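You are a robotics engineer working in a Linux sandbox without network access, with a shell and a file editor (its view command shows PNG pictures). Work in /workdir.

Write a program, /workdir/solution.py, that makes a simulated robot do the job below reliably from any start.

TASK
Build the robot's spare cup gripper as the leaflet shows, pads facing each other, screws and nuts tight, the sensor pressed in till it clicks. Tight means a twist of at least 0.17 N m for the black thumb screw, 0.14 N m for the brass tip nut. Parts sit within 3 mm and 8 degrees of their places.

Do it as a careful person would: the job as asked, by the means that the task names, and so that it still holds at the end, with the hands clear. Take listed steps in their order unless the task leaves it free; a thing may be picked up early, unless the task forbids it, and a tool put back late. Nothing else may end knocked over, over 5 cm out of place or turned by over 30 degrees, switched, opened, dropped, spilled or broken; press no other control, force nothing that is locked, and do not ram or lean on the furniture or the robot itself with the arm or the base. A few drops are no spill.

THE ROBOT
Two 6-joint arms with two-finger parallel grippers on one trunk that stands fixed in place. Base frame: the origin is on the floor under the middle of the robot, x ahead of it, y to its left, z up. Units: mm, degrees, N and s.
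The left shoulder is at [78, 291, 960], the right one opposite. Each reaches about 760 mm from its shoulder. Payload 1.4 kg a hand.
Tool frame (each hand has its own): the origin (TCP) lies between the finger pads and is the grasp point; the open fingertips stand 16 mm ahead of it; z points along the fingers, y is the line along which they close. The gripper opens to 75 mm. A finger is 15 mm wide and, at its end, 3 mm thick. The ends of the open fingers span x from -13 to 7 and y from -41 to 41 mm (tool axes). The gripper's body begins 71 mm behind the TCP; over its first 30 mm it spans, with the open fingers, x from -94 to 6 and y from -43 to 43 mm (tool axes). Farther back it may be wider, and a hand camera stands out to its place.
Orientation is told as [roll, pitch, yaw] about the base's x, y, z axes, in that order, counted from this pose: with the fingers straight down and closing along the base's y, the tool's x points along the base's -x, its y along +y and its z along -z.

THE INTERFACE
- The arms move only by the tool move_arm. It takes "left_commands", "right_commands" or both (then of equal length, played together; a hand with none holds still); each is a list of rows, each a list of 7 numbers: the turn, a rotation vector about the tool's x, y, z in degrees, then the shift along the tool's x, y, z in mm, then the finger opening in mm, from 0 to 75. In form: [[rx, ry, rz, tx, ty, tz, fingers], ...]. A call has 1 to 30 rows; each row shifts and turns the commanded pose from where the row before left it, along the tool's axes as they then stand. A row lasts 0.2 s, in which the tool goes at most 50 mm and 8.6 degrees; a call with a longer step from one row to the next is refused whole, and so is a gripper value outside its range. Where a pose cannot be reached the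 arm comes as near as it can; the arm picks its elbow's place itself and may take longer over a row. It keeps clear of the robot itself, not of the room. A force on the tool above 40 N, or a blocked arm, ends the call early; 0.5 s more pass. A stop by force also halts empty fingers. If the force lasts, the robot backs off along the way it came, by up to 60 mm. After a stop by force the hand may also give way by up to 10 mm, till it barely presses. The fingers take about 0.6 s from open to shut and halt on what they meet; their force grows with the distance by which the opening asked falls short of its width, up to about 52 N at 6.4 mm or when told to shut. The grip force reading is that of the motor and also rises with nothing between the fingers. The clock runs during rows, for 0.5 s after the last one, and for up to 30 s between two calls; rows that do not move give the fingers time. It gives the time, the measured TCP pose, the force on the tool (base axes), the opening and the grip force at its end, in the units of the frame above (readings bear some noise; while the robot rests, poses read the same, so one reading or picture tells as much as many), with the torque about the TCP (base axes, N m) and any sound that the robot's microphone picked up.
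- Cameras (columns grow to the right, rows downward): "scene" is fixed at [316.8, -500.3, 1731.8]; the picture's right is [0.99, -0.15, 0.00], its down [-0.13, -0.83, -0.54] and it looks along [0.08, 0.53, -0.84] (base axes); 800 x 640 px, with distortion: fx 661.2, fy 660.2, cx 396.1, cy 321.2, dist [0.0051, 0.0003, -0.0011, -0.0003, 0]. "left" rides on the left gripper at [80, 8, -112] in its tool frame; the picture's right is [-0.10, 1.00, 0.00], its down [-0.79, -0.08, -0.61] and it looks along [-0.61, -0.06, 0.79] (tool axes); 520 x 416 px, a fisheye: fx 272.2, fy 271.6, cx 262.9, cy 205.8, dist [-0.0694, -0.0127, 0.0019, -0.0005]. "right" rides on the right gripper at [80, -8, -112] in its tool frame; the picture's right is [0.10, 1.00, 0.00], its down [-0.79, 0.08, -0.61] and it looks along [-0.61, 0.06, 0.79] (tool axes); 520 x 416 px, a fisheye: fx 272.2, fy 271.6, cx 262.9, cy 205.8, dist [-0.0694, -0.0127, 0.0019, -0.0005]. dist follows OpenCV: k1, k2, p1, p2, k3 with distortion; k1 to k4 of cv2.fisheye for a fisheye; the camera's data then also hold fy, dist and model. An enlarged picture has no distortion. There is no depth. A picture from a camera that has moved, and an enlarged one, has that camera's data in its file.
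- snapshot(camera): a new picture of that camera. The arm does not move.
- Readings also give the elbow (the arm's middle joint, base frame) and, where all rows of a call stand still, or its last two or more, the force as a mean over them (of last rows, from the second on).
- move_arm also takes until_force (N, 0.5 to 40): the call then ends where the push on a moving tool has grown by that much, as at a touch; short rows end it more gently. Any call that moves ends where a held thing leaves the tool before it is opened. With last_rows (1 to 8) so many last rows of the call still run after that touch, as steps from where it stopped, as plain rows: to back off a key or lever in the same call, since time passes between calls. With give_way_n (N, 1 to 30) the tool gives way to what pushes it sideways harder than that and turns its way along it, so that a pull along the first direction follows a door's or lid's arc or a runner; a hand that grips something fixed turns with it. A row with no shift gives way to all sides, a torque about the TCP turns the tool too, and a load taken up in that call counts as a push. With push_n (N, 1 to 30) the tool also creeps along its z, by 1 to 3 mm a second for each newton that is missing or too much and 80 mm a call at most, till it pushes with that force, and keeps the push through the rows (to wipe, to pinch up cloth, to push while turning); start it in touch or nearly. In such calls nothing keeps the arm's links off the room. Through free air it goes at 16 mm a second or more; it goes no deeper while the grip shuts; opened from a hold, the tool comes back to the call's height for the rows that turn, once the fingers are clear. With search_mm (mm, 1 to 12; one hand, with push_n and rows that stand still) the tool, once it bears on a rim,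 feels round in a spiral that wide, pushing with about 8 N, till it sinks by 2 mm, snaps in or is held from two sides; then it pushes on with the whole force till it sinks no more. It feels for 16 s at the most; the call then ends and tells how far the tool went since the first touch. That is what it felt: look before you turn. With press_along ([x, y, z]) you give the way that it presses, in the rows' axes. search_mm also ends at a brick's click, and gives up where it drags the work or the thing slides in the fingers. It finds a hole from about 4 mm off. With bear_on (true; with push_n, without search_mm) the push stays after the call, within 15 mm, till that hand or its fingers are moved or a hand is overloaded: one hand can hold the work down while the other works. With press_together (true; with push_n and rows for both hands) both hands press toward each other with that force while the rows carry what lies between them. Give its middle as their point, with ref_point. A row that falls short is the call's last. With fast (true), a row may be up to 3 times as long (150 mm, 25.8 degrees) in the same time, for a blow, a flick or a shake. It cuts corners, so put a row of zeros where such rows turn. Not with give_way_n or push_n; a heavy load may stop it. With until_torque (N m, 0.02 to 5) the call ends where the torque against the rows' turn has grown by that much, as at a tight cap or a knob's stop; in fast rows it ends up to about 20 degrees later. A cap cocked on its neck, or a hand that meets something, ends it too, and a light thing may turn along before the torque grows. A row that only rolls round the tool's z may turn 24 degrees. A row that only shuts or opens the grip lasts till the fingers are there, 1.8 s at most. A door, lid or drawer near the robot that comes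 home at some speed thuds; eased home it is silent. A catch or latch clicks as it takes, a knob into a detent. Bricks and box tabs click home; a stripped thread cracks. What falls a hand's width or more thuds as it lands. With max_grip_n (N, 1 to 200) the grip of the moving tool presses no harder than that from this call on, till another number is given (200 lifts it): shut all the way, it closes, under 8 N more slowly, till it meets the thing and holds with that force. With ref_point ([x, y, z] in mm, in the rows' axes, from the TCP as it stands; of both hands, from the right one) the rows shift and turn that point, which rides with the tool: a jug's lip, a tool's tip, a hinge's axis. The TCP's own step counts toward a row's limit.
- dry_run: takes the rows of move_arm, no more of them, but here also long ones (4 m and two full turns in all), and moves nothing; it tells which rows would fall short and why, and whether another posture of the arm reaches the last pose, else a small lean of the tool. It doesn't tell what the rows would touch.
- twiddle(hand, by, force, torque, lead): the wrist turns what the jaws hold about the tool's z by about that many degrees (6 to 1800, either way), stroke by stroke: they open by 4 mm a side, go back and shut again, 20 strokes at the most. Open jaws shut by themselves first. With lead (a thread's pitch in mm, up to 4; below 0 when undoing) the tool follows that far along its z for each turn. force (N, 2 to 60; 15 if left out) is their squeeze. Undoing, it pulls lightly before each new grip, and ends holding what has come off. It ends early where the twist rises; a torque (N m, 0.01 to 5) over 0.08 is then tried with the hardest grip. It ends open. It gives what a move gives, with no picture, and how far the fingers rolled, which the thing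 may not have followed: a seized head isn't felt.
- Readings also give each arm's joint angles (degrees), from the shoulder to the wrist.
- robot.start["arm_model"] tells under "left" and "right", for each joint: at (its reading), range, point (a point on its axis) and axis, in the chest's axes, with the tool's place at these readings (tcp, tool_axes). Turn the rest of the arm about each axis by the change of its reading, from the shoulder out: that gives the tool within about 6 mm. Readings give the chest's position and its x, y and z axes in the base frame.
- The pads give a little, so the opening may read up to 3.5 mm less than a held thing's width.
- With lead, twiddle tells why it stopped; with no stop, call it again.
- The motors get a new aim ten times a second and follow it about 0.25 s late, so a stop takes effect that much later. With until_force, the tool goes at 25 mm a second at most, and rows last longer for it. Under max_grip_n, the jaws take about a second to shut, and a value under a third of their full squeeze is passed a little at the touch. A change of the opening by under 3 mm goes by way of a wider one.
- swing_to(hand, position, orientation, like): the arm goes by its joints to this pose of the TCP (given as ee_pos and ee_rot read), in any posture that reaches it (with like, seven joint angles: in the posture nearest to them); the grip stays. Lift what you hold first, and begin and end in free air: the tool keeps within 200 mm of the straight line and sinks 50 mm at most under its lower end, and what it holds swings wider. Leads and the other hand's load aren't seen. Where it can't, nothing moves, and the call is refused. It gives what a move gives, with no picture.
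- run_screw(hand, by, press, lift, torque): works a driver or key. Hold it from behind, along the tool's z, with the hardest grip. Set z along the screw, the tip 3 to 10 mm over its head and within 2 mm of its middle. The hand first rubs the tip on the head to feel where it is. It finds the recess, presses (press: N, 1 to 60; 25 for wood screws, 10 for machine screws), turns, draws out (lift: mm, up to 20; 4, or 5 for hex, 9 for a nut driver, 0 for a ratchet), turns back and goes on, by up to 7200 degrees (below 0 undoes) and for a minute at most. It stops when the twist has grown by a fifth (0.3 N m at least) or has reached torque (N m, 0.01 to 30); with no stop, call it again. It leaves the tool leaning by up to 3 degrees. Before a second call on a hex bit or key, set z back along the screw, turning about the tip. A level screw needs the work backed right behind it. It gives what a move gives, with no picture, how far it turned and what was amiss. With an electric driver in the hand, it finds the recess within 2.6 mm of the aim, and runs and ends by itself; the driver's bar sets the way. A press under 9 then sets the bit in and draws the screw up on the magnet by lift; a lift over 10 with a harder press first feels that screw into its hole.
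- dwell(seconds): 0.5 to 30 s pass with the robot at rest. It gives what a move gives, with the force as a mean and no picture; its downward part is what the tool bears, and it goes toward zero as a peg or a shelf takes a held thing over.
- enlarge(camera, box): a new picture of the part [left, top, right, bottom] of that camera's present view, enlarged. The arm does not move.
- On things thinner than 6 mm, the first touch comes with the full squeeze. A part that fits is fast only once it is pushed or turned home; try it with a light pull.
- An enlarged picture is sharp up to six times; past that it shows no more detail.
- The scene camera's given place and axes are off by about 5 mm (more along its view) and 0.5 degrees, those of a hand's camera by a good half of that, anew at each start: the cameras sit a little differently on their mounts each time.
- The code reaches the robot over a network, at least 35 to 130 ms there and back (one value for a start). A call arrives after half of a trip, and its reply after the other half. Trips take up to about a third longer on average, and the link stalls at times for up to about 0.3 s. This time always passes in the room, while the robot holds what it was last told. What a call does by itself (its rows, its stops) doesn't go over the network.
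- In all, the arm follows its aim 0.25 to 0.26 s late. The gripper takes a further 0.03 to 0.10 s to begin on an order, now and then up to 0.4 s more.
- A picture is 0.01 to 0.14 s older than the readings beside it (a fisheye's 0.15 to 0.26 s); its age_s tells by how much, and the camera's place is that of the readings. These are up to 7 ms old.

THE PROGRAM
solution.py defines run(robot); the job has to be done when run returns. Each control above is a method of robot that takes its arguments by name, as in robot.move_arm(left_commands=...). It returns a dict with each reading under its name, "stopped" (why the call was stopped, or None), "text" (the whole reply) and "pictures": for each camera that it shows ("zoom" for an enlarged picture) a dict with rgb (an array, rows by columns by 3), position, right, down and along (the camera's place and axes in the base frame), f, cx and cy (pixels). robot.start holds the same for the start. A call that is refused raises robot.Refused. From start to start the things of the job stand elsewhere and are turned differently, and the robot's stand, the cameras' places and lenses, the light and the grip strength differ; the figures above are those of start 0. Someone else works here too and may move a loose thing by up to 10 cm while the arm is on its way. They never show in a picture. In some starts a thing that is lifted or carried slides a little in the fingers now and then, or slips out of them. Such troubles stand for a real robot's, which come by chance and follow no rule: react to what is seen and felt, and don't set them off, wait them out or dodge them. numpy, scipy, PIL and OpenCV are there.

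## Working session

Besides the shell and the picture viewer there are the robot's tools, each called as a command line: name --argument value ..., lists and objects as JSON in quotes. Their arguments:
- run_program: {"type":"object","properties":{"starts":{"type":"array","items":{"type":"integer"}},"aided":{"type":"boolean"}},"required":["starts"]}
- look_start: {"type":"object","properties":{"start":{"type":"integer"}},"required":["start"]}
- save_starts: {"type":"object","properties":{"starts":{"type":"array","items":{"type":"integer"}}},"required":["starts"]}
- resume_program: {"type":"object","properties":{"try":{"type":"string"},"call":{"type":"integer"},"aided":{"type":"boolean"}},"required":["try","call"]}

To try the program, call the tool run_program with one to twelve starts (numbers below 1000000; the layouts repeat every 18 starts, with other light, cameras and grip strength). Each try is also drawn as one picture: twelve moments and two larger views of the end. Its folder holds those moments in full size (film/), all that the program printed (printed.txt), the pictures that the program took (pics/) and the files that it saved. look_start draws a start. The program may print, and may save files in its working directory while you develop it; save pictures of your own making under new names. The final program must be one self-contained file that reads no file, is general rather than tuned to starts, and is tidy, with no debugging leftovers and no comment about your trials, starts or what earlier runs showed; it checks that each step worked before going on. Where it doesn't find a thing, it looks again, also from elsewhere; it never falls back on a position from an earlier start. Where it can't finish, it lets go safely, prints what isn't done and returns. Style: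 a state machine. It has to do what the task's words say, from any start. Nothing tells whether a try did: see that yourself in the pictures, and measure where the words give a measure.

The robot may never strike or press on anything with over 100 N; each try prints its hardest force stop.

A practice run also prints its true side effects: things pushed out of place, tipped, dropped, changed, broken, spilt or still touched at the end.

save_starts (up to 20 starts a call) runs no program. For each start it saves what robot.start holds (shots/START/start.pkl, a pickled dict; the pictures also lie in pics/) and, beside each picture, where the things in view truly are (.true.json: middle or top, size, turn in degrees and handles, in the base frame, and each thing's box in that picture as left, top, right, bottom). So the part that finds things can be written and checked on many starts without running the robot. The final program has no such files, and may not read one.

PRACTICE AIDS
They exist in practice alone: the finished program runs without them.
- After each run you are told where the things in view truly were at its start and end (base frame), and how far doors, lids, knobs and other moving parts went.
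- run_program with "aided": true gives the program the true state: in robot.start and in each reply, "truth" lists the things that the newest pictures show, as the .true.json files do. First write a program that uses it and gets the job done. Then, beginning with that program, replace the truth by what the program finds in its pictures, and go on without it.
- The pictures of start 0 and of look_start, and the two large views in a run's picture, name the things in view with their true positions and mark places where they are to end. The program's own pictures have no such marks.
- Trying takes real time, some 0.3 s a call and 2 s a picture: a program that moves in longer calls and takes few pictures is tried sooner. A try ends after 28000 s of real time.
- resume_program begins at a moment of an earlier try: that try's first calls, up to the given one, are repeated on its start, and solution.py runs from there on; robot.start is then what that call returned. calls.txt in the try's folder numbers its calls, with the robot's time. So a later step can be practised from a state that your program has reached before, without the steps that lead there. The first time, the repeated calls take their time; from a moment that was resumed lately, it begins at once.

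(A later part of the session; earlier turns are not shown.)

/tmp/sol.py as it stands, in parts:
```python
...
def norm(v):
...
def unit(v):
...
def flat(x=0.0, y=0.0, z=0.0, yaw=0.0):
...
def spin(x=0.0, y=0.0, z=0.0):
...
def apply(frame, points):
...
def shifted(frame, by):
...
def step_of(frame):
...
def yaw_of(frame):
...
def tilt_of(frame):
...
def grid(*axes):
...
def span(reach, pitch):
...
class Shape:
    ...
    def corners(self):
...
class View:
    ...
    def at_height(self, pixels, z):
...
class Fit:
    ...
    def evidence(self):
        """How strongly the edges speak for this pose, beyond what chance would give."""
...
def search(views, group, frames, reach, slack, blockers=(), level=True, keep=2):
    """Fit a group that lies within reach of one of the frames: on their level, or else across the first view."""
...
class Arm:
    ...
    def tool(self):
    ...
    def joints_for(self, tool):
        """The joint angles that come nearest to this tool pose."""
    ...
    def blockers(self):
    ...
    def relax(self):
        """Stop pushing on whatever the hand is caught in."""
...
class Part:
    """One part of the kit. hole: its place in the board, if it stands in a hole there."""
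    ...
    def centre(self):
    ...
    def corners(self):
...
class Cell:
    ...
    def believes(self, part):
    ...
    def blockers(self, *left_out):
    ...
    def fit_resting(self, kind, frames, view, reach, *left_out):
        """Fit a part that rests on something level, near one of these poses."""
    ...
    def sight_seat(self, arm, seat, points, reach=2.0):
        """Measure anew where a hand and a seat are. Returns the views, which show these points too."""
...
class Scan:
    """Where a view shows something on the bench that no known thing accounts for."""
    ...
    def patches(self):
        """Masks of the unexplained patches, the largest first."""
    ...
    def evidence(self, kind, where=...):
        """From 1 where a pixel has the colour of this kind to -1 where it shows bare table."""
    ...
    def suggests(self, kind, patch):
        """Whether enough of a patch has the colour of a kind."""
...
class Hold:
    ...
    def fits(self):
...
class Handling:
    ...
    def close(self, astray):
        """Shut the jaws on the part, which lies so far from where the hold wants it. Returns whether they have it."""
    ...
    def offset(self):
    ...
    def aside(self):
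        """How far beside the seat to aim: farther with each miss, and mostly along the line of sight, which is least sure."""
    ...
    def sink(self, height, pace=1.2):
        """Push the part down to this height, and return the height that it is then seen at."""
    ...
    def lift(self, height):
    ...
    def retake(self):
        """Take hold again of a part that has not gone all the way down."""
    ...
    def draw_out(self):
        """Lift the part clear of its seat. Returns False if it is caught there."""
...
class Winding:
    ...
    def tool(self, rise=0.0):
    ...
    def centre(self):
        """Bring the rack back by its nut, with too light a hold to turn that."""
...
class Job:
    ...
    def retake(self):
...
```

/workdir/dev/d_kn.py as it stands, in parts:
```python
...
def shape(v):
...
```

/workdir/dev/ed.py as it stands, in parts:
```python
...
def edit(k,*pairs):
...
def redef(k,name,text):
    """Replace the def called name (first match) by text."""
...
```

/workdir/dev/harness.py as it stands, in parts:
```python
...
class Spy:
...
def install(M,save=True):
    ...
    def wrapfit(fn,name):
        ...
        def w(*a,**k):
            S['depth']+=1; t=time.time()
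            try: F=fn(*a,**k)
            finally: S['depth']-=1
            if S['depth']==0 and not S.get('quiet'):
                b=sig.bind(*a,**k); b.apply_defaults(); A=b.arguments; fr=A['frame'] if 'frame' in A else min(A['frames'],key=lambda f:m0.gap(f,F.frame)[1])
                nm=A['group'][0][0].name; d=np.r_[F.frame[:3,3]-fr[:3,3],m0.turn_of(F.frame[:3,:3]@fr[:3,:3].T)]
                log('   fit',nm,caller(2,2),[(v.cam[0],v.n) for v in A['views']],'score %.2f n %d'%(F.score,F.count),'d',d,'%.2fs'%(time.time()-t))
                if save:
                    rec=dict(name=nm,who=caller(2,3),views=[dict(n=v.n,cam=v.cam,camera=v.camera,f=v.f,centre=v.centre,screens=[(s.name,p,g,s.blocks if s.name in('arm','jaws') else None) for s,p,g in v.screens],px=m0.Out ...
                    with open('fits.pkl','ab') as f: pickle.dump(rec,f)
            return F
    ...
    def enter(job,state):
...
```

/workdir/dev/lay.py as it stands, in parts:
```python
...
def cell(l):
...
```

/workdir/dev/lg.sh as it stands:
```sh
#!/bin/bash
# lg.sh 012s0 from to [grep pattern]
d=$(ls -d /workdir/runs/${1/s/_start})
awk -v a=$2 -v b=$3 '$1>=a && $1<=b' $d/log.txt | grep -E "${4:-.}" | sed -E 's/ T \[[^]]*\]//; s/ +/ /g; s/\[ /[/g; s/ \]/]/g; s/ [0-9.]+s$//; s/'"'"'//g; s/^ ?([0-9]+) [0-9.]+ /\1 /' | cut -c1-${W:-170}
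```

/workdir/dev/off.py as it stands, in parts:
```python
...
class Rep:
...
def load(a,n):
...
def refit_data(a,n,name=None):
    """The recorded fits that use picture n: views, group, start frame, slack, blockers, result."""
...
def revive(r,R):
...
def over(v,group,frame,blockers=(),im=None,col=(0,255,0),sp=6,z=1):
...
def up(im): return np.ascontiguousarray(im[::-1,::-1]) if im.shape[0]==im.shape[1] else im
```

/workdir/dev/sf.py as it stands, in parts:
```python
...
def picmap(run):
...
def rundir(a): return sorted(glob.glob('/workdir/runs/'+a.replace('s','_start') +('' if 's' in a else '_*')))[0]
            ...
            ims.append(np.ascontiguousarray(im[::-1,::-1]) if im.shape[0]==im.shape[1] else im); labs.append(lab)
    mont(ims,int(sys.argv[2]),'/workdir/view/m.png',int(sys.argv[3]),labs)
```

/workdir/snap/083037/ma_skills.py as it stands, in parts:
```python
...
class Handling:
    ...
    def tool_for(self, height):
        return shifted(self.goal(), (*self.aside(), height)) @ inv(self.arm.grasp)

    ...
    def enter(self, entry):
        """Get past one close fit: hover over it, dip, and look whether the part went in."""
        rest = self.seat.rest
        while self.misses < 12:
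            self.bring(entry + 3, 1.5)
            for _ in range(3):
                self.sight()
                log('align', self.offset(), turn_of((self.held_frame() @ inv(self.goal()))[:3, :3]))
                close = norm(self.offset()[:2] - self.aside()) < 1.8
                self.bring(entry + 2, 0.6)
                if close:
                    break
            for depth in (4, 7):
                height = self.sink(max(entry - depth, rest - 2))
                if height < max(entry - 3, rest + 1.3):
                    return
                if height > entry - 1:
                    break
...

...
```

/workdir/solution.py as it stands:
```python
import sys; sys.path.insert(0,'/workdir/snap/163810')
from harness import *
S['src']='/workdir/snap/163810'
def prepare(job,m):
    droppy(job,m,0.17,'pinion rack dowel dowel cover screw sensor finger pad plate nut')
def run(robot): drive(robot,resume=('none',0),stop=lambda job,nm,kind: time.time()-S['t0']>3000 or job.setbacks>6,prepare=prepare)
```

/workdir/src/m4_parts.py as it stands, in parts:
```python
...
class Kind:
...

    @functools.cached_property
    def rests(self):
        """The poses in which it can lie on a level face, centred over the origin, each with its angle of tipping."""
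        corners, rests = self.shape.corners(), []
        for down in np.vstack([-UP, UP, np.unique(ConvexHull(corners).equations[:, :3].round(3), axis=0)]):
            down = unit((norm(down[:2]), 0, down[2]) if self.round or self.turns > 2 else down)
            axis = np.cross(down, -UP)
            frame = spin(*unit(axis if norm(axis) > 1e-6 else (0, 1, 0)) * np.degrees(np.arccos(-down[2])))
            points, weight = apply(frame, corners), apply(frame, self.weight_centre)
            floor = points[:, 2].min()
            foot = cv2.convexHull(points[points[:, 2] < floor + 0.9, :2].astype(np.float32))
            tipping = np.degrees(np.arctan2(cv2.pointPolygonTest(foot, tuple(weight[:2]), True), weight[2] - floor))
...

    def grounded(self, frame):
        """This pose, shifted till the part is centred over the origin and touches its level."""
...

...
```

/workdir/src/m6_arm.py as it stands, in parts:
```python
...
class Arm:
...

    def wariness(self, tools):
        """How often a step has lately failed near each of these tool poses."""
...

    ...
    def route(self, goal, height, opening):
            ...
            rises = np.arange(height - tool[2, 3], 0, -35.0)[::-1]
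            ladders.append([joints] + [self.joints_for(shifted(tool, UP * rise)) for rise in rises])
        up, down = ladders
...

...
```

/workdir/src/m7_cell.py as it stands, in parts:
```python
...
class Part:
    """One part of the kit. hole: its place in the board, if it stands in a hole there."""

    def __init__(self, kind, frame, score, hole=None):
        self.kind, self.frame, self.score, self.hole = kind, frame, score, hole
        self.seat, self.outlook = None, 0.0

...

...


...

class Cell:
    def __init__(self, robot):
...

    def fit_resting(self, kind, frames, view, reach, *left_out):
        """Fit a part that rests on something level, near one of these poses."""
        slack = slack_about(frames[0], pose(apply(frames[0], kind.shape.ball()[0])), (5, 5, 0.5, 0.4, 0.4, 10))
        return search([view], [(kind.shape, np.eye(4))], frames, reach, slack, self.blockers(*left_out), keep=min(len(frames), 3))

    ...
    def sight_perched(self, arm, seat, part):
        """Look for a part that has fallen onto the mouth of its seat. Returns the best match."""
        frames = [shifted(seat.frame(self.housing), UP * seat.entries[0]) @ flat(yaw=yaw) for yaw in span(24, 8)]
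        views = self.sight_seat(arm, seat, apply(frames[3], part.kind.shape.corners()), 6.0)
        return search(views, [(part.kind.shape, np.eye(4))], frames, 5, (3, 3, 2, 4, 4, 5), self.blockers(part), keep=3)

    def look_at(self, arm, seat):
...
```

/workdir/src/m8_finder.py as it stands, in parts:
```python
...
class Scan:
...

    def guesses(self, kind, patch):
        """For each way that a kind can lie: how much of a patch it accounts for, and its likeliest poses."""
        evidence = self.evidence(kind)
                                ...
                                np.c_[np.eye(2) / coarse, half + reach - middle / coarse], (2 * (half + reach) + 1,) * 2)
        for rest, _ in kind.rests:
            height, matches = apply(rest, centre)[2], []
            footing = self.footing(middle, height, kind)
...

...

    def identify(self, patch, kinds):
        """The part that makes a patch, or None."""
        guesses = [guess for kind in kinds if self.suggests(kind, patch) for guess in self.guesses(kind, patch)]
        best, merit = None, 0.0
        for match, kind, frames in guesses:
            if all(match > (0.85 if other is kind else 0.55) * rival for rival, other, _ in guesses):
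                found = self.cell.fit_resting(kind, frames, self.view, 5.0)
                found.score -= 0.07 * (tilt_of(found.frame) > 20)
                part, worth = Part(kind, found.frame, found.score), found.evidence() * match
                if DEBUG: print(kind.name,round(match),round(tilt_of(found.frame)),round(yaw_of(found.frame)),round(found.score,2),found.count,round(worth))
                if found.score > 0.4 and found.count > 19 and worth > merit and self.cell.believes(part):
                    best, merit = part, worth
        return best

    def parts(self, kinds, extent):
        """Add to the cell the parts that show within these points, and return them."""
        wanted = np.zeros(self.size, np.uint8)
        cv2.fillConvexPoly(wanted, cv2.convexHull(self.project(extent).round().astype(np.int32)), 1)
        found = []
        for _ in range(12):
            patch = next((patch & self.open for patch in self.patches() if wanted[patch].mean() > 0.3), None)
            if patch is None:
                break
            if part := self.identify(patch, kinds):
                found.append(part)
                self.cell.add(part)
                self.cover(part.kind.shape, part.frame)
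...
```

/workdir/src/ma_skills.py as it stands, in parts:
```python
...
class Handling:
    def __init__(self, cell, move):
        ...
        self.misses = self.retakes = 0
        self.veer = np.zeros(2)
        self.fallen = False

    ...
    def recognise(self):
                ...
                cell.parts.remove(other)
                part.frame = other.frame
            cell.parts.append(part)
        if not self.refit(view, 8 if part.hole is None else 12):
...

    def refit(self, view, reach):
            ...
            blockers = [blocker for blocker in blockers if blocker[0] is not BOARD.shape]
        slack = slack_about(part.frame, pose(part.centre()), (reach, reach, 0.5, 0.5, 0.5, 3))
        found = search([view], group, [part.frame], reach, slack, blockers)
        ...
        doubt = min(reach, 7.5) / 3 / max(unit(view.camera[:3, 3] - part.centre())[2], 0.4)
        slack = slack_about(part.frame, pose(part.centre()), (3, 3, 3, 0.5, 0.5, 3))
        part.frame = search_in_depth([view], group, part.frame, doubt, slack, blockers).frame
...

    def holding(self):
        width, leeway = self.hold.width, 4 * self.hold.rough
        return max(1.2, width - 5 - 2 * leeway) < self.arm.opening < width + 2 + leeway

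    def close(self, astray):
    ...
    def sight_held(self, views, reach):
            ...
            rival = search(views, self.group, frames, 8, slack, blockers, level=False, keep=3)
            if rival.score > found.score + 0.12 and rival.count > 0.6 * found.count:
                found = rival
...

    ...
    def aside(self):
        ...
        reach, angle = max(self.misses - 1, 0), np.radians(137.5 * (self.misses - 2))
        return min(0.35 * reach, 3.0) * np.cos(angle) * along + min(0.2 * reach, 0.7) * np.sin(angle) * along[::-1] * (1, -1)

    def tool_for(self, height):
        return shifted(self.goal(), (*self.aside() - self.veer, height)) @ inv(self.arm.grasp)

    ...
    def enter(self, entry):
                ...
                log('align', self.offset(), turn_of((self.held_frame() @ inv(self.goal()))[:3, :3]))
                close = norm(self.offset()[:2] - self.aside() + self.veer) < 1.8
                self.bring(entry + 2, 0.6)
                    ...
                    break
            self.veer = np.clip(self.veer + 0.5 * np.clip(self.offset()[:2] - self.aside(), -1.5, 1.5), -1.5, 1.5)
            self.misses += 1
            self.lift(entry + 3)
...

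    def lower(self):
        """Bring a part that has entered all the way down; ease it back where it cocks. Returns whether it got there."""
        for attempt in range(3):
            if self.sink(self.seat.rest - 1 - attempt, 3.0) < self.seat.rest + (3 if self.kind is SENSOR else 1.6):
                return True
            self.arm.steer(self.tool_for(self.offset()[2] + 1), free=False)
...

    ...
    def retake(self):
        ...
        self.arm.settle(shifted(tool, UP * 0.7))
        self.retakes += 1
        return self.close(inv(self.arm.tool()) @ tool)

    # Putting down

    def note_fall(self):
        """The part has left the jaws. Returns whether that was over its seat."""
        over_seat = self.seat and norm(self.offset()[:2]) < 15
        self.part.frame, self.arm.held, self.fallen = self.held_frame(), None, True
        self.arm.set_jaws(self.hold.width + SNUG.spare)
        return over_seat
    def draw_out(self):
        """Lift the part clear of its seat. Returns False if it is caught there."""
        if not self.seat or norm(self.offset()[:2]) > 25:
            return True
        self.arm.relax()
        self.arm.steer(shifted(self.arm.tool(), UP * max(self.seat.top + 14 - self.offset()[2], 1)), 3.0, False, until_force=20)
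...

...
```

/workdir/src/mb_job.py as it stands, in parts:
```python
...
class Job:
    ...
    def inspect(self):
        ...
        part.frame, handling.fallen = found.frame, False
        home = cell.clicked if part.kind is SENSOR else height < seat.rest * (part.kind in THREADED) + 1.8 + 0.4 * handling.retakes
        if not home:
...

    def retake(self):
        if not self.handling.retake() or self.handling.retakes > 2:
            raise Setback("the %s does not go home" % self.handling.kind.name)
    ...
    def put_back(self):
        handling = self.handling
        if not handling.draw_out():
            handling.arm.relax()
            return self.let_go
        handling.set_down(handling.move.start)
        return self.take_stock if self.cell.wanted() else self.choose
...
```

```bash
cd /workdir/dev; cat sf.py | head -40; cat > mp.py <<'E'
"""mp.py size run:pic ... -> view/m.png"""
import sys,cv2,numpy as np
from sf import picmap,rundir
S=int(sys.argv[1]); ims=[]
for a in sys.argv[2:]:
    r,n=a.split(':'); im=cv2.imread(picmap(rundir(r))[int(n)]); 
    if im.shape[0]==im.shape[1]==520: im=im[::-1,::-1]
    k=S/max(im.shape[:2]); im=cv2.resize(im,None,fx=k,fy=k,interpolation=cv2.INTER_AREA); o=np.zeros((S,S,3),np.uint8); o[:im.shape[0],:im.shape[1]]=im[:S,:S]; cv2.putText(o,a,(3,14),0,.5,(0,255,255)); ims.append(o)
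c=min(len(ims),max(1,1300//S)); ims+=[ims[0]*0]*(-len(ims)%c)
cv2.imwrite('/workdir/view/m.png',np.vstack([np.hstack(ims[i:i+c]) for i in range(0,len(ims),c)]))
E
python mp.py 420 040s180:700 040s186:834 040s190:1156 040s189:83 040s187:361 040s187:362
```

```text
"""show fits: sf.py RUN cols size n1 n2 ... (call numbers, or a:b ranges); prefix r = raw"""
import sys,pickle,glob,cv2,numpy as np
from mont import mont
def fits(run):
    out=[]
    try:
        with open(run+'/fits.pkl','rb') as f:
            while True: out.append(pickle.load(f))
    except (EOFError,FileNotFoundError,pickle.UnpicklingError): pass
    return out
def picmap(run):
    calls=[l.split() for l in open(run+'/calls.txt')]
    ns=[int(c[0]) for c in calls if c[3] in('enlarge','snapshot')]
    fs=[f for f in sorted(glob.glob(run+'/pics/*.png'),key=lambda f:int(f.split('/')[-1].split('_')[0])) if not f.split('/')[-1].startswith('000_')]
    return dict(zip(ns[len(ns)-len(fs):],fs))
def rundir(a): return sorted(glob.glob('/workdir/runs/'+a.replace('s','_start') +('' if 's' in a else '_*')))[0]
if __name__=='__main__':
    run=rundir(sys.argv[1]); pm=picmap(run); F=fits(run); ims=[]; labs=[]
    for a in sys.argv[4:]:
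        raw=a[0]=='r'; a=a.lstrip('r')
        ns=[n for n in pm if int(a.split(':')[0])<=n<=int(a.split(':')[-1])]
        for n in ns:
            im=cv2.imread(pm[n]); lab=str(n); last={}
            for r in F:
                for v in r['views']:
                    if v['n']==n: last[r['name']]=(r,v)
            for k,(r,v) in enumerate(last.values()):
                lab+=' %s %.2f'%(r['name'],r['score'])
                if not raw:
                    for p in v['px']: cv2.circle(im,(int(p[0]*16),int(p[1]*16)),14,[(0,255,0),(255,0,255),(0,255,255),(255,255,0)][k%4],-1,cv2.LINE_AA,4)
            ims.append(np.ascontiguousarray(im[::-1,::-1]) if im.shape[0]==im.shape[1] else im); labs.append(lab)
    mont(ims,int(sys.argv[2]),'/workdir/view/m.png',int(sys.argv[3]),labs)
```

View /workdir/view/m.png

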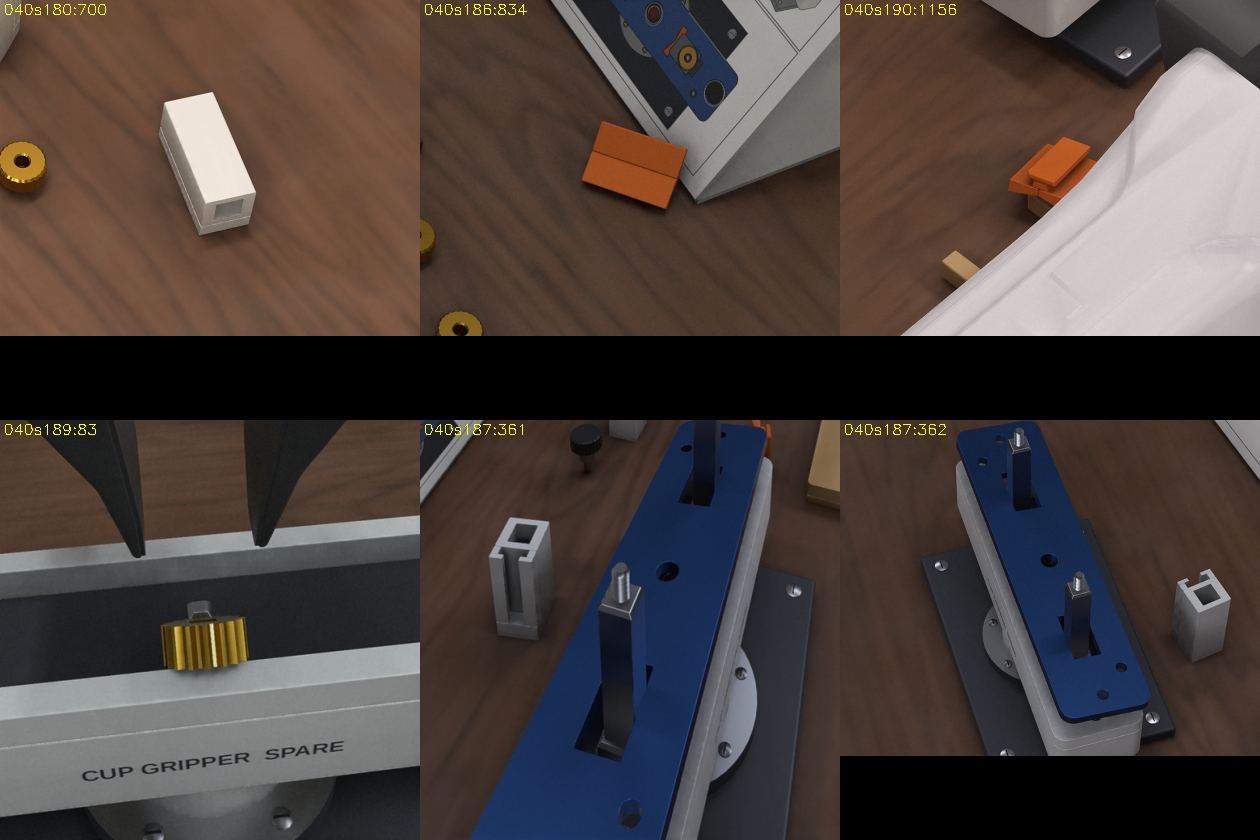

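```bash
cd /workdir/dev; W=190 ./lg.sh 040s188 605 634 "^ *[0-9]+ +[0-9.]+ +[lr] |PLAN|grasp|align|LIFT|fit cover"; W=330 ./lg.sh 040s188 170 173 "^ *[0-9]+ +[0-9.]+ +[lr] |PLAN"; grep -E "^m 17[12] " ../runs/040_start188/q.txt;  grep -E "^m 20[0-3] " ../runs/040_start188/q.txt; grep -A6 "def aside" $(grep -o "/workdir/snap/[0-9]*" ../runs/038_start144/solution.py | head -1)/ma_skills.py; cat ../src/m2_kin.py | sed -n 1,80p
```

```text
605 fit cover fit_resting<identify [(l, 605)] score 0.29 n 166 d [2.06 -0.97 0.09 0.04 -0.01 -0.97]
605 fit cover fit_resting<identify [(l, 605)] score 0.32 n 142 d [2.09 -1.13 0.04 -0.02 -0.01 -0.98]
605 fit cover fit_resting<identify [(l, 605)] score 0.29 n 77 d [-3.75 -2.79 -0.07 -0.04 -0. -0.88]
605 fit cover fit_resting<identify [(l, 605)] score 0.33 n 67 d [-3.56 -1.95 0. 0. -0. -0.9]
605 fit cover refit<recognise [(l, 605)] score 0.87 n 258 d [0.1 0.46 0.72 0.41 -0.06 -0.1]
605 fit cover refit<recognise [(l, 605)] score 0.86 n 349 d [-0.01 -0. 0.04 0.04 0.03 0.01]
605 LIFT -0.8
605 PLAN cover left cost 1.4 lean [10, 10] seat
606 l 5 swing<travel [359.8 447.4 792.3] F [1.4 0.9 -1.7] op 67.8 0.1 
607 l 3 settle<travel [362.2 450.5 792.2] F [-2.3 -0.6 0.4] op 67.8 0.1 
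608 fit cover fit_resting<identify [(l, 608)] score 0.39 n 104 d [0.77 -4.45 0.04 -0.01 -0. -1.11]
608 fit cover fit_resting<identify [(l, 608)] score 0.41 n 99 d [1.36 -2.03 0.01 0.01 -0. -1.1]
608 fit cover fit_resting<identify [(l, 608)] score 0.37 n 243 d [-0.59 -6.79 0.01 0.18 -0.02 -0.96]
608 fit cover fit_resting<identify [(l, 608)] score 0.46 n 178 d [1.29 2.04 0.18 0.1 -0.04 -0.96]
608 fit cover refit<recognise [(l, 608)] score 0.87 n 230 d [0.67 0.74 -0.12 0.1 -0.06 -0.1]
608 fit cover refit<recognise [(l, 608)] score 0.87 n 311 d [-0.01 -0.02 -0.02 0.01 -0.06 0.]
608 LIFT 0.1
609 l 3 settle<pick [362.6 451. 782.5] F [-0.4 -0.8 1.1] op 67.8 0.1 
610 l 3 settle<pick [361.6 452.4 770.2] F [0.2 0. 0.6] op 67.8 0.1 
611 fit cover refit<pick [(l, 611)] score 0.85 n 281 d [-0.54 0.27 -0.28 -0.08 0.04 0.05]
611 fit cover refit<pick [(l, 611)] score 0.86 n 397 d [0.01 0.01 -0.02 -0. -0.02 -0.01]
611 LIFT 0.3
612 l 3 settle<pick [361.4 453.7 765.5] F [0. 0.3 1.3] op 67.8 0.1 
613 l 2 set_jaws<close [361.3 453.7 765.4] F [1.7 0.7 5.] op 55.8 56.2 {max_grip_n: 200} 
614 l 10 back_off<pick [361.2 450.6 795.3] F [0.3 0.2 -2.8] op 55.8 56.1 
615 l 30 swing<travel [481.5 205.4 939.7] F [0.6 -0.2 -1.] op 55.4 55.4 
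616 l 5 swing<travel [480.6 199.4 920.4] F [-0.4 -0.1 -0.6] op 55.4 55.1 
617 l 3 settle<travel [481.9 195.6 918.4] F [1.5 -0.4 -1.] op 55.4 55.1 
619 fit cover sight_held<sight [(l, 618), (s, 619)] score 0.42 n 571 d [-0.57 0.16 -4.29 -2.81 0.93 -0.61]
619 fit cover sight_held<sight [(l, 618), (s, 619)] score 0.53 n 579 d [-0.05 3.97 -6.02 -2.14 0.16 -0.22]
619 grasp change [1.1 -0.51 4.1 1. -2.82 0.45]
620 l 4 settle<bring [481.9 194.2 910.5] F [2.4 -0.3 -1.5] op 55.4 55.3 
621 l 3 settle<bring [480.4 198.5 912.] F [-1. 0. -3.4] op 55.4 55.3 
622 l 3 settle<bring [482.5 196.1 911.8] F [0.6 0.1 -1.5] op 55.4 54.7 
623 l 5 settle<bring [482.9 196.2 899.9] F [-0.1 0.6 -1.1] op 55.4 55.4 
625 fit cover sight_held<sight [(l, 624), (s, 625)] score 0.44 n 564 d [-0.2 -0.52 -0.78 -0.32 -0.22 -0.14]
625 fit cover sight_held<sight [(l, 624), (s, 625)] score 0.51 n 556 d [0.22 3.42 -2.05 0.64 -0.69 0.25]
625 grasp change [-0.37 -0.26 0.82 -0.2 -0.33 0.17]
625 align [0.27 -1.22 73.21] [-0.59 -0.31 -0.15]
626 l 3 settle<bring [480.6 196. 899.3] F [-3.7 1.9 -3.] op 55.4 55.2 
627 l 3 settle<bring [483.4 197.2 900.1] F [2.5 -1.1 -1.1] op 55.4 55.5 
628 l 3 settle<bring [483.5 197.2 900.1] F [2. -0.1 -0.9] op 55.4 54.7 
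629 l 3 settle<bring [482.5 197.3 899.8] F [3.8 -0.9 -1.5] op 55.4 55.3 
630 l 7 sink<enter [482.7 199.2 891.5] F [-0.2 0.3 -2.4] op 55.4 55.3 {until_force: 16} 
632 fit cover sight_held<sight [(l, 631), (s, 632)] score 0.42 n 553 d [-0.08 -0.15 -0.29 -0.05 0.04 0.03]
632 fit cover sight_held<sight [(l, 631), (s, 632)] score 0.43 n 551 d [-0.06 -0.21 -0.42 -0.15 0.01 -0.01]
632 grasp change [-0.1 -0.08 0.3 0.03 -0.05 -0.03]
633 l 14 settle<bring [480.7 198. 847.2] F [-2.2 0. -0.7] op 0.0 43.1 stopped in row 14 (left hand): the held thing left the tool; the commanded pose is now the measured one
634 l 3 settle<bring [484.8 196. 847.2] F [0.2 0.4 0.] op 0.0 42.8 
170 l 2 set_jaws<close [557.1 568.6 814.9] F [3.6 0. 4.6] op 11.1 55.8 {max_grip_n: 200} 
171 l 10 back_off<pick [557.8 567. 847.5] F [-1.7 -0.5 -1.9] op 11.1 56.2 
172 l 30 swing<travel [543.3 561.6 947.3] F [0.1 -0.1 -1.9] op 11.1 55.3 left hand out of reach, approached as far as the arm can: row 5 (row 5: the arm cant take that pose from this posture; short by 31.0 mm and 3.0 degrees)
m 171 left -23.911 61.415 43.855 52.953 115.036 45.091 -23.885 60.924 44.572 52.635 115.2 44.861 -1.7 -0.5 -1.9 0.03 -0.01 -0.02
m 172 left -24.004 64.883 13.753 79.33 115.081 45.244 12.067 35.987 76.823 59.291 53.252 -78.096 0.1 -0.1 -1.9 0.02 -0.04 -0.03
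m 200 left -23.032 61.504 50.978 45.341 115.523 44.914 -23.001 61.186 51.313 45.471 115.602 45.196 4.6 1.5 -1.2 0.06 0.01 0.0
m 201 left -22.94 60.584 45.864 51.685 115.52 45.037 -22.987 60.132 46.195 51.736 115.306 45.098 -0.2 0.4 -1.5 0.01 -0.02 0.0
m 202 left -22.262 59.033 17.708 81.529 114.995 43.55 12.068 36.051 77.096 58.958 53.271 -78.098 1.3 0.1 -0.1 0.01 -0.02 0.03
    def aside(self):
        """How far beside the seat to aim: farther with each miss, and mostly along the line of sight, which is least sure."""
        along = unit((self.arm.tool()[:3, :3] @ self.arm.mount[:3, 3])[:2])
        reach, angle = max(self.misses - 1, 0), np.radians(137.5 * (self.misses - 2))
        return min(0.3 * reach, 1.6) * np.cos(angle) * along + min(0.2 * reach, 0.7) * np.sin(angle) * along[::-1] * (1, -1)

    def tool_for(self, height):
from m1_geom import *


# ----------------------------------------------------------------------------
# Kinematics of one arm
# ----------------------------------------------------------------------------

class Chain:
    """Forward and inverse kinematics, from the arm model that the robot reports."""

    MOVING = [0, 1, 3, 4, 5, 6]
    SQUARE = np.array([0.0, 0, 90, 90, 90, 0])

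    def __init__(self, model, chest):
        self.limits = np.array(model["range"])[self.MOVING]
        self.zero = np.array(model["at"])[self.MOVING]
        self.points = np.array(model["point"])[self.MOVING] + chest
        self.axes = unit(np.array(model["axis"])[self.MOVING])
        self.tool = pose(np.add(model["tcp"], chest),
                         Rotation.from_matrix(np.transpose(model["tool_axes"])).as_matrix())
        self.tool, self.points, self.axes = self.forward(self.SQUARE)
        self.zero = self.SQUARE
        self.base = np.r_[self.points[0, :2], self.points[1, 2]]
        self.signs = np.sign([self.axes[0, 2], self.axes[4, 0], self.axes[5, 2]])
        wrist = np.r_[self.points[5, :2], self.points[4, 2]]
        forearm = self.points[3] - self.points[2]
        self.wrist_in_tool = apply(inv(self.tool), wrist)
        self.shoulder_out = self.points[1, 0] - self.points[0, 0]
        self.upper_length = norm(self.points[2] - self.points[1])
        self.fore_length = norm(forearm)
        self.fore_rise = np.arctan2(forearm[2], forearm[0])
        self.wrist_length = self.points[3, 2] - wrist[2]

    def forward(self, joints):
        """The tool's pose, and a point on and the direction of each joint's axis."""
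        carried, points, axes = np.eye(4), [], []
        for point, axis, angle in zip(self.points, self.axes, joints - self.zero):
            points.append(apply(carried, point))
            axes.append(carried[:3, :3] @ axis)
            rotation = turn(axis * angle)
            carried = carried @ pose(point - rotation @ point, rotation)
        return carried @ self.tool, np.array(points), np.array(axes)

    def inverse(self, tools):
        """Joint angles for many tool poses, and the degrees that each has to spare (below 0: out of reach)."""
        tools = np.asarray(tools).reshape(-1, 4, 4)
        wrist = tools[:, :3, :3] @ self.wrist_in_tool + tools[:, :3, 3] - self.base
        heading = np.arctan2(wrist[:, 1], wrist[:, 0])
        out = np.stack([np.cos(heading), np.sin(heading), 0 * heading], 1)
        side = np.stack([-out[:, 1], out[:, 0], 0 * heading], 1)
        along = tools[:, :3, 2]
        lean = np.arctan2((along * out).sum(1), -along[:, 2])
        swing = np.arcsin(np.clip((along * side).sum(1), -1, 1))
        cross_axis = out * np.cos(lean)[:, None] + UP * np.sin(lean)[:, None]
        roll = np.arctan2(-(cross_axis * tools[:, :3, 1]).sum(1), -(cross_axis * tools[:, :3, 0]).sum(1))
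        far = norm(wrist[:, :2]) - self.shoulder_out - self.wrist_length * np.sin(lean)
        high = wrist[:, 2] + self.wrist_length * np.cos(lean)
        upper, fore = self.upper_length, self.fore_length
        cosine = (far ** 2 + high ** 2 - upper ** 2 - fore ** 2) / (2 * upper * fore)
        bend = np.arccos(np.clip(cosine, -1, 1))
        shoulder = np.arctan2(far, high) - np.arctan2(fore * np.sin(bend), upper + fore * np.cos(bend))
        elbow = bend + self.fore_rise
        joints = np.degrees(np.stack([heading * self.signs[0], shoulder, elbow, np.pi - lean - shoulder - elbow,
                                      np.pi / 2 + swing * self.signs[1], roll * self.signs[2]], 1))
        spare = np.minimum(joints - self.limits[:, 0], self.limits[:, 1] - joints).min(1)
        stretch = (upper + fore - np.hypot(far, high)) * 0.6 + 2
        return joints, np.minimum(np.minimum(spare, stretch), (norm(wrist[:, :2]) - 110) * 0.5)


class Calibration:
    """Learns where the hand camera truly is at given joint readings, from sightings of the housing.

    Unknowns: a small misplacement before and after each joint, and each joint's offset, sag and gain.
    """

    MASSES = np.array([1.3, 1.0, 0.45, 0.4, 0.6])
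    MIDDLE = np.array([0.0, 30, 80, 50, 90, 0])
    PLAY = np.array([0.12, 0.06, 0.06, 0.12, 0.13, 0.13])
    SPREAD = np.r_[[12, 12, 6, 0.8, 0.8, 1.0], np.tile([0.8, 0.8, 0.8, 0.35, 0.35, 0.35], 5),
                   [3, 3, 3, 0.5, 0.5, 0.5], [1.5, 1.5, 1.5, 3, 3, 3], [0.01, 0.1, 0.2, 0.5, 0.5, 0.5], [0.2] * 6]
```

```bash
cd /workdir; cat src/m1_geom.py | grep -A1 "^def " | grep -v "^--" | cut -c1-150; grep -A2 "def \(clearance\|hidden\|distance\|corners\|ball\)" src/m3_shapes.py | cut -c1-170
```

```text
def norm(v):
    return np.linalg.norm(v, axis=-1)
def unit(v):
    v = np.asarray(v, float)
def wrap(angle, period=360.0):
    return (angle + period / 2) % period - period / 2
def turn(vector):
    return cv2.Rodrigues(np.radians(np.asarray(vector, float)))[0]
def turn_of(matrix):
    return Rotation.from_matrix(matrix).as_rotvec(degrees=True)
def pose(position=(0, 0, 0), axes=None):
    result = np.eye(4)
def flat(x=0.0, y=0.0, z=0.0, yaw=0.0):
    return pose((x, y, z), turn((0, 0, yaw)))
def spin(x=0.0, y=0.0, z=0.0):
    return pose(axes=turn((x, y, z)))
def inv(frame):
    return np.linalg.inv(frame)
def apply(frame, points):
    return np.asarray(points, float) @ frame[:3, :3].T + frame[:3, 3]
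def shifted(frame, by):
    return pose(frame[:3, 3] + by, frame[:3, :3])
def step(vector):
    """The pose of a shift (first three numbers) and a turn (last three)."""
def step_of(frame):
    return np.r_[frame[:3, 3], turn_of(frame[:3, :3])]
def gap(a, b):
    """Distance and angle between two poses."""
def blend(a, b, share):
    return a @ step(step_of(inv(a) @ b) * share)
def yaw_of(frame):
    return np.degrees(np.arctan2(frame[1, 0] - frame[0, 1], frame[0, 0] + frame[1, 1]))
def tilt_of(frame):
    return np.degrees(np.arccos(np.clip(frame[2, 2], -1, 1)))
def carry_step(frame):
    """The matrix that tells a step of this frame as a step of the frame it is given in."""
def grid(*axes):
    return np.stack(np.meshgrid(*axes, indexing="ij"), -1).reshape(-1, len(axes)).astype(float)
def span(reach, pitch):
    count = int(np.ceil(reach / pitch))
def turns(vectors):
    """Many turns at once, as poses."""
def orbit(frame, centre, angles):
    """A frame, turned by each of these angles about the vertical through a point."""
    def corners(self):
        if "corners" not in self.cache:
            self.cache["corners"] = np.vstack([points for points, _ in self.blocks])
--
    def ball(self):
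        """The centre and radius of a ball that holds the shape."""
        if "ball" not in self.cache:
--
    def distance(self, points):
        """A lower bound on how far each point lies outside; below 0 inside."""
        planes, firsts = self.planes()
--
def clearance(shape, frame, other, other_frame, enough):
    """The room between two shapes, as far as it is less than enough."""
    between = inv(frame) @ other_frame
--
def hidden(points, eye, shape, frame, grow=0.0):
    """Which of the points a placed shape hides from the eye."""
    centre, radius = shape.ball()
```

```bash
cd /workdir/dev; cat > e1.py <<'E'
from ed import *
edit('m6','''[self.joints_for(shifted(tool, UP * rise)) for rise in rises]''','''[self.joints_above(tool, rise) for rise in rises]''',
'''    def wariness(self, tools):''','''    def joints_above(self, tool, rise):
        """Joint angles so far over a tool pose, drawn in as far as it takes to keep the elbow bent."""
        inward = unit((self.chain.base - tool[:3, 3]) * (1, 1, 0))
        for draw in np.arange(0, rise + 8, 8):
            joints = self.joints_for(shifted(tool, UP * rise + inward * draw))
            if joints[2] > 32:
                break
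        return joints

    def wariness(self, tools):''')
edit('ma','''        self.veer = np.zeros(2)
''','','(*self.aside() - self.veer, height)','(*self.aside(), height)',' - self.aside() + self.veer)',' - self.aside())',
'''            self.veer = np.clip(self.veer + 0.5 * np.clip(self.offset()[:2] - self.aside(), -1.5, 1.5), -1.5, 1.5)
''','',
'min(0.35 * reach, 3.0) * np.cos(angle) * along + min(0.2 * reach, 0.7)','min(0.3 * reach, 2.2) * np.cos(angle) * along + min(0.17 * reach, 0.7)',
'rival.score > found.score + 0.12','rival.score > found.score + 0.08',
'''        for attempt in range(3):
            if self.sink(self.seat.rest - 1 - attempt, 3.0) < self.seat.rest + (3 if self.kind is SENSOR else 1.6):
''','''        for attempt, leeway in enumerate({COVER: (3.4, 5, 6.8), SENSOR: (3, 3, 3), NUT: (1.6, 1.6, 1.8)}.get(self.kind, (1.6, 2.3, 3))):
            if self.sink(self.seat.rest - 1 - attempt, 3.0) < self.seat.rest + leeway:
''',
'''        self.retakes += 1
        return self.close(inv(self.arm.tool()) @ tool)
''','''        self.retakes += 1
        if not self.close(inv(self.arm.tool()) @ tool):
            return False
        for entry in self.seat.entries:
            if self.offset()[2] > entry - 1.5:
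                self.misses = 0
                self.lift(entry + 3)
                self.enter(entry)
        return True
''',
'''        width, leeway = self.hold.width, 4 * self.hold.rough
        return max(1.2, width - 5 - 2 * leeway) < self.arm.opening < width + 2 + leeway
''','''        less, more = (self.hold.width, 6) if self.hold.rough else (5, 2)
        return max(1.2, self.hold.width - less) < self.arm.opening < self.hold.width + more
''',
'''(reach, reach, 0.5, 0.5, 0.5, 3))''','''(reach, reach, 0.5, part.sway, part.sway, 3))''',
'''(3, 3, 3, 0.5, 0.5, 3))''','''(3, 3, 3, part.sway, part.sway, 3))''',
'''                part.frame = other.frame
''','''                part.frame, part.sway = other.frame, other.sway
''')
edit('m7','''    """One part of the kit. hole: its place in the board, if it stands in a hole there."""

    def __init__(self, kind, frame, score, hole=None):
        self.kind, self.frame, self.score, self.hole = kind, frame, score, hole
''','''    """One part of the kit. hole: its place in the board, if it stands in a hole there. sway: how unsure its tilt is."""

    def __init__(self, kind, frame, score, hole=None, sway=0.4):
        self.kind, self.frame, self.score, self.hole, self.sway = kind, frame, score, hole, sway
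''','''    def fit_resting(self, kind, frames, view, reach, *left_out):''','''    def fit_resting(self, kind, frames, view, reach, *left_out, sway=0.4):''','(5, 5, 0.5, 0.4, 0.4, 10)','(5, 5, 0.5, sway, sway, 10)',
'''        frames = [shifted(seat.frame(self.housing), UP * seat.entries[0]) @ flat(yaw=yaw) for yaw in span(24, 8)]
        views = self.sight_seat(arm, seat, apply(frames[3], part.kind.shape.corners()), 6.0)
        return search(views, [(part.kind.shape, np.eye(4))], frames, 5, (3, 3, 2, 4, 4, 5), self.blockers(part), keep=3)
''','''        perches = [shifted(seat.frame(self.housing), UP * entry) for entry in seat.entries]
        views = self.sight_seat(arm, seat, np.vstack([apply(perch, part.kind.shape.corners()) for perch in perches]), 6.0)
        return search(views, [(part.kind.shape, np.eye(4))], perched(part.kind, perches), 6, (4, 3, 3, 4, 4, 5), self.blockers(part), keep=5)
''','''class Cell:''','''def perched(kind, perches):
    """How a part may lie on the mouth of its seat: turned, or for the cover, rocked about the line of its dowels."""
    turned = [spin(angle, -0.2 * angle, yaw) for angle, yaw in grid(span(28, 4), (-1.5, 0, 1.5))] if kind is COVER else [spin(z=angle) for angle in span(24, 8)]
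    return [perch @ turn_on_it for perch in perches for turn_on_it in turned]


class Cell:''')
edit('mb','''        if not handling.draw_out():
            handling.arm.relax()
''','''        if not handling.draw_out():
            handling.fallen = True
            handling.arm.relax()
''','''        if not self.handling.retake() or self.handling.retakes > 2:''','''        if self.handling.retakes > 3 or not self.handling.retake():''',
'1.8 + 0.4 * handling.retakes','1.8 + 0.25 * handling.retakes')
edit('ma','''        """Lift the part clear of its seat. Returns False if it is caught there."""
        if not self.seat or norm(self.offset()[:2]) > 25:
            return True
''','''        """Lift the part clear of its seat. Returns False if it is caught there, or is best taken anew where it is."""
        if not self.seat or norm(self.offset()[:2]) > 25:
            return True
        if self.kind is COVER and self.offset()[2] < 22:
            return False
''')
edit('m4','''    def grounded(self, frame):''','''    @functools.cached_property
    def leanings(self):
        """Poses at all tilts, for a part that has fallen against something."""
        leanings = []
        for tilt, yaw in grid(np.arange(0, 181, 15), np.arange(0, 360, 5)):
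            frame = spin(y=tilt) @ flat(yaw=yaw)
            if all((self.alike[:, :3, :3] @ other[2, :3] @ frame[2, :3]).max() < (0.97 if self.round else 0.95) for other in leanings):
                leanings.append(self.grounded(frame))
        return leanings

    def grounded(self, frame):''')
edit('m8','''    def guesses(self, kind, patch):
        """For each way that a kind can lie:''','''    def guesses(self, kind, patch, rests):
        """For each of these ways for a kind to lie:''','''        for rest, _ in kind.rests:
''','''        for rest in rests:
''')
redef('m8','identify','''
    def identify(self, patch, kinds):
        """The part that makes a patch, or None. One that has fallen may lean on something."""
        kinds = [kind for kind in kinds if self.suggests(kind, patch)]
        part = self.likeliest([guess for kind in kinds for guess in self.guesses(kind, patch, [rest for rest, _ in kind.rests])], 0.4)
        for kind in {lost.kind for lost in self.cell.lost[-1:]} & set(kinds):
            if not part or part.score < 0.55:
                guesses = sorted(self.guesses(kind, patch, kind.leanings), key=lambda guess: -guess[0])
                leaning = self.likeliest(guesses[:14], 10.0)
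                if leaning and leaning.score > (part.score if part else 0.4) + 0.08:
                    return leaning
        return part

    def likeliest(self, guesses, sway):
        """The part that the edges speak for most among these guesses, or None."""
        best, merit = None, 0.0
        for match, kind, frames in guesses:
            if all(match > (0.85 if other is kind else 0.55) * rival for rival, other, _ in guesses):
                found = self.cell.fit_resting(kind, frames, self.view, 5.0, sway=sway)
                found.score -= 0.07 * (tilt_of(found.frame) > 20)
                part, worth = Part(kind, found.frame, found.score, sway=sway), found.evidence() * match
                if DEBUG: print(kind.name,round(match),round(tilt_of(found.frame)),round(yaw_of(found.frame)),round(found.score,2),found.count,round(worth))
                if found.score > 0.4 and found.count > 19 and worth > merit and self.cell.believes(part):
                    best, merit = part, worth
        return best
''')
E
python e1.py; cat >> harness.py <<'E'
    for p in c.parts+c.lost+c.doubted+[h.part for h in [job.handling] if h]: p.__dict__.setdefault('sway',0.4)
E
cat > t7.py <<'E'
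from off import *
import time
ims=[]
def view_of(a,n):
    r=[r for r in fits(rundir(a)) if any(v['n']==n for v in r['views'])][-1]; d=revive(r,Rep(rundir(a))); return [v for v in d['views'] if v.n==n][0]
def add(V,K,fr,txt):
    im=up(over(V,[(K.shape,np.eye(4))],fr)); k=420/max(im.shape); im=cv2.resize(im,None,fx=k,fy=k,interpolation=cv2.INTER_AREA); o=np.zeros((420,420,3),np.uint8); o[:im.shape[0],:im.shape[1]]=im[:420,:420]; cv2.putText(o,txt,(3,14),0,.5,(0,255,255)); ims.append(o)
if __name__=='__main__':
  print([(k.name,len(k.leanings)) for k in m.KINDS])
  for a,n in (('040s187',361),('040s182',284),('040s188',639)):
    job,nm,R=load(a,n); c=job.cell; h=job.handling; d=[d for d in refit_data(a,n,'cover')]
    if not d: print(a,'none'); continue
    t=time.time(); P=[m.shifted(h.seat.frame(c.housing),m.UP*e) for e in h.seat.entries]
    f=m.search(d[-1]['views'],d[-1]['group'],m.perched(m.COVER,P),6,(4,3,3,4,4,5),d[-1]['blockers'],keep=5)
    print(a,round(f.score,2),m.step_of(m.inv(c.housing)@f.frame),time.time()-t); add(d[-1]['views'][1],m.COVER,f.frame,a)
  for a,lo,hi,K in (('040s190',1150,1165,m.PAD),('040s186',832,836,m.PAD),('040s189',85,125,m.PINION),('039s176',88,130,m.PINION),('039s169',161,175,m.RACK)):
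    job,nm,R=load(a,lo); c=job.cell; c.lost=[m.Part(K,np.eye(4),0)]; c.doubted=[]; ns=sorted({r['views'][0]['n'] for r in fits(rundir(a)) if r['name']==K.name and lo<=r['views'][0]['n']<=hi})
    print(a,ns)
    for n in ns[:3]:
        c.parts=[p for p in c.parts if p.seat or p.kind is not K]; V=view_of(a,n); t=time.time(); spot=V.at_height(V.size/2,750); S=m.Scan(c,V,spot)
        for patch in S.patches()[:2]:
            p=S.identify(patch,[K]); print('  ',n,p and (p.centre().round(),round(m.tilt_of(p.frame)),round(p.score,2),p.sway),round(time.time()-t,1))
            if p and len(ims)<9: add(V,K,p.frame,'%s %d'%(a,n))
  ims+=[ims[0]*0]*(-len(ims)%3); cv2.imwrite('/workdir/view/m.png',np.vstack([np.hstack(ims[i:i+3]) for i in range(0,len(ims),3)]))
E
OMP_NUM_THREADS=1 timeout 400 python t7.py
```

```text
[('pinion', 11), ('jaw rack', 82), ('dowel', 7), ('cover', 42), ('thumb screw', 13), ('sensor', 13), ('finger', 82), ('pad', 38), ('tip plate', 38), ('tip nut', 13)]
040s187 0.8 [ 1.09 -2.34 16.12  5.59 -1.23  0.77] 0.8569386005401611
040s182 none
040s188 none
040s190 [1156, 1158, 1163]
   1156 None 0.1
   1156 (array([398., -36., 758.]), 64, np.float64(0.56), 10.0) 2.6
   1158 None 0.1
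   1158 None 2.6
   1163 (array([401., -43., 758.]), 63, np.float64(0.74), 10.0) 2.5
040s186 [834, 836]
   834 (array([624., -53., 755.]), 88, np.float64(0.82), 10.0) 2.5
   836 None 3.1
   836 None 3.1
040s189 [88, 93, 95, 100, 105, 107, 112, 116, 118, 123, 124]
   88 (array([520., 150., 808.]), 41, np.float64(0.53), 10.0) 1.6
   88 None 1.6
   93 (array([520., 150., 808.]), 41, np.float64(0.51), 10.0) 1.6
   93 None 1.6
   95 (array([520., 150., 808.]), 41, np.float64(0.52), 10.0) 1.7
   95 None 1.7
039s176 [90, 95, 98, 102, 107, 110, 115, 120, 123, 128]
   90 (array([316., 442., 808.]), 49, np.float64(0.63), 10.0) 1.5
   95 (array([316., 441., 810.]), 49, np.float64(0.65), 10.0) 1.5
   98 (array([316., 441., 810.]), 49, np.float64(0.64), 10.0) 1.5
039s169 [165, 166, 167, 169, 170]
   165 None 7.1
   165 None 13.7
   166 None 7.3
   166 None 13.9
   167 None 6.9
   167 None 13.5
```

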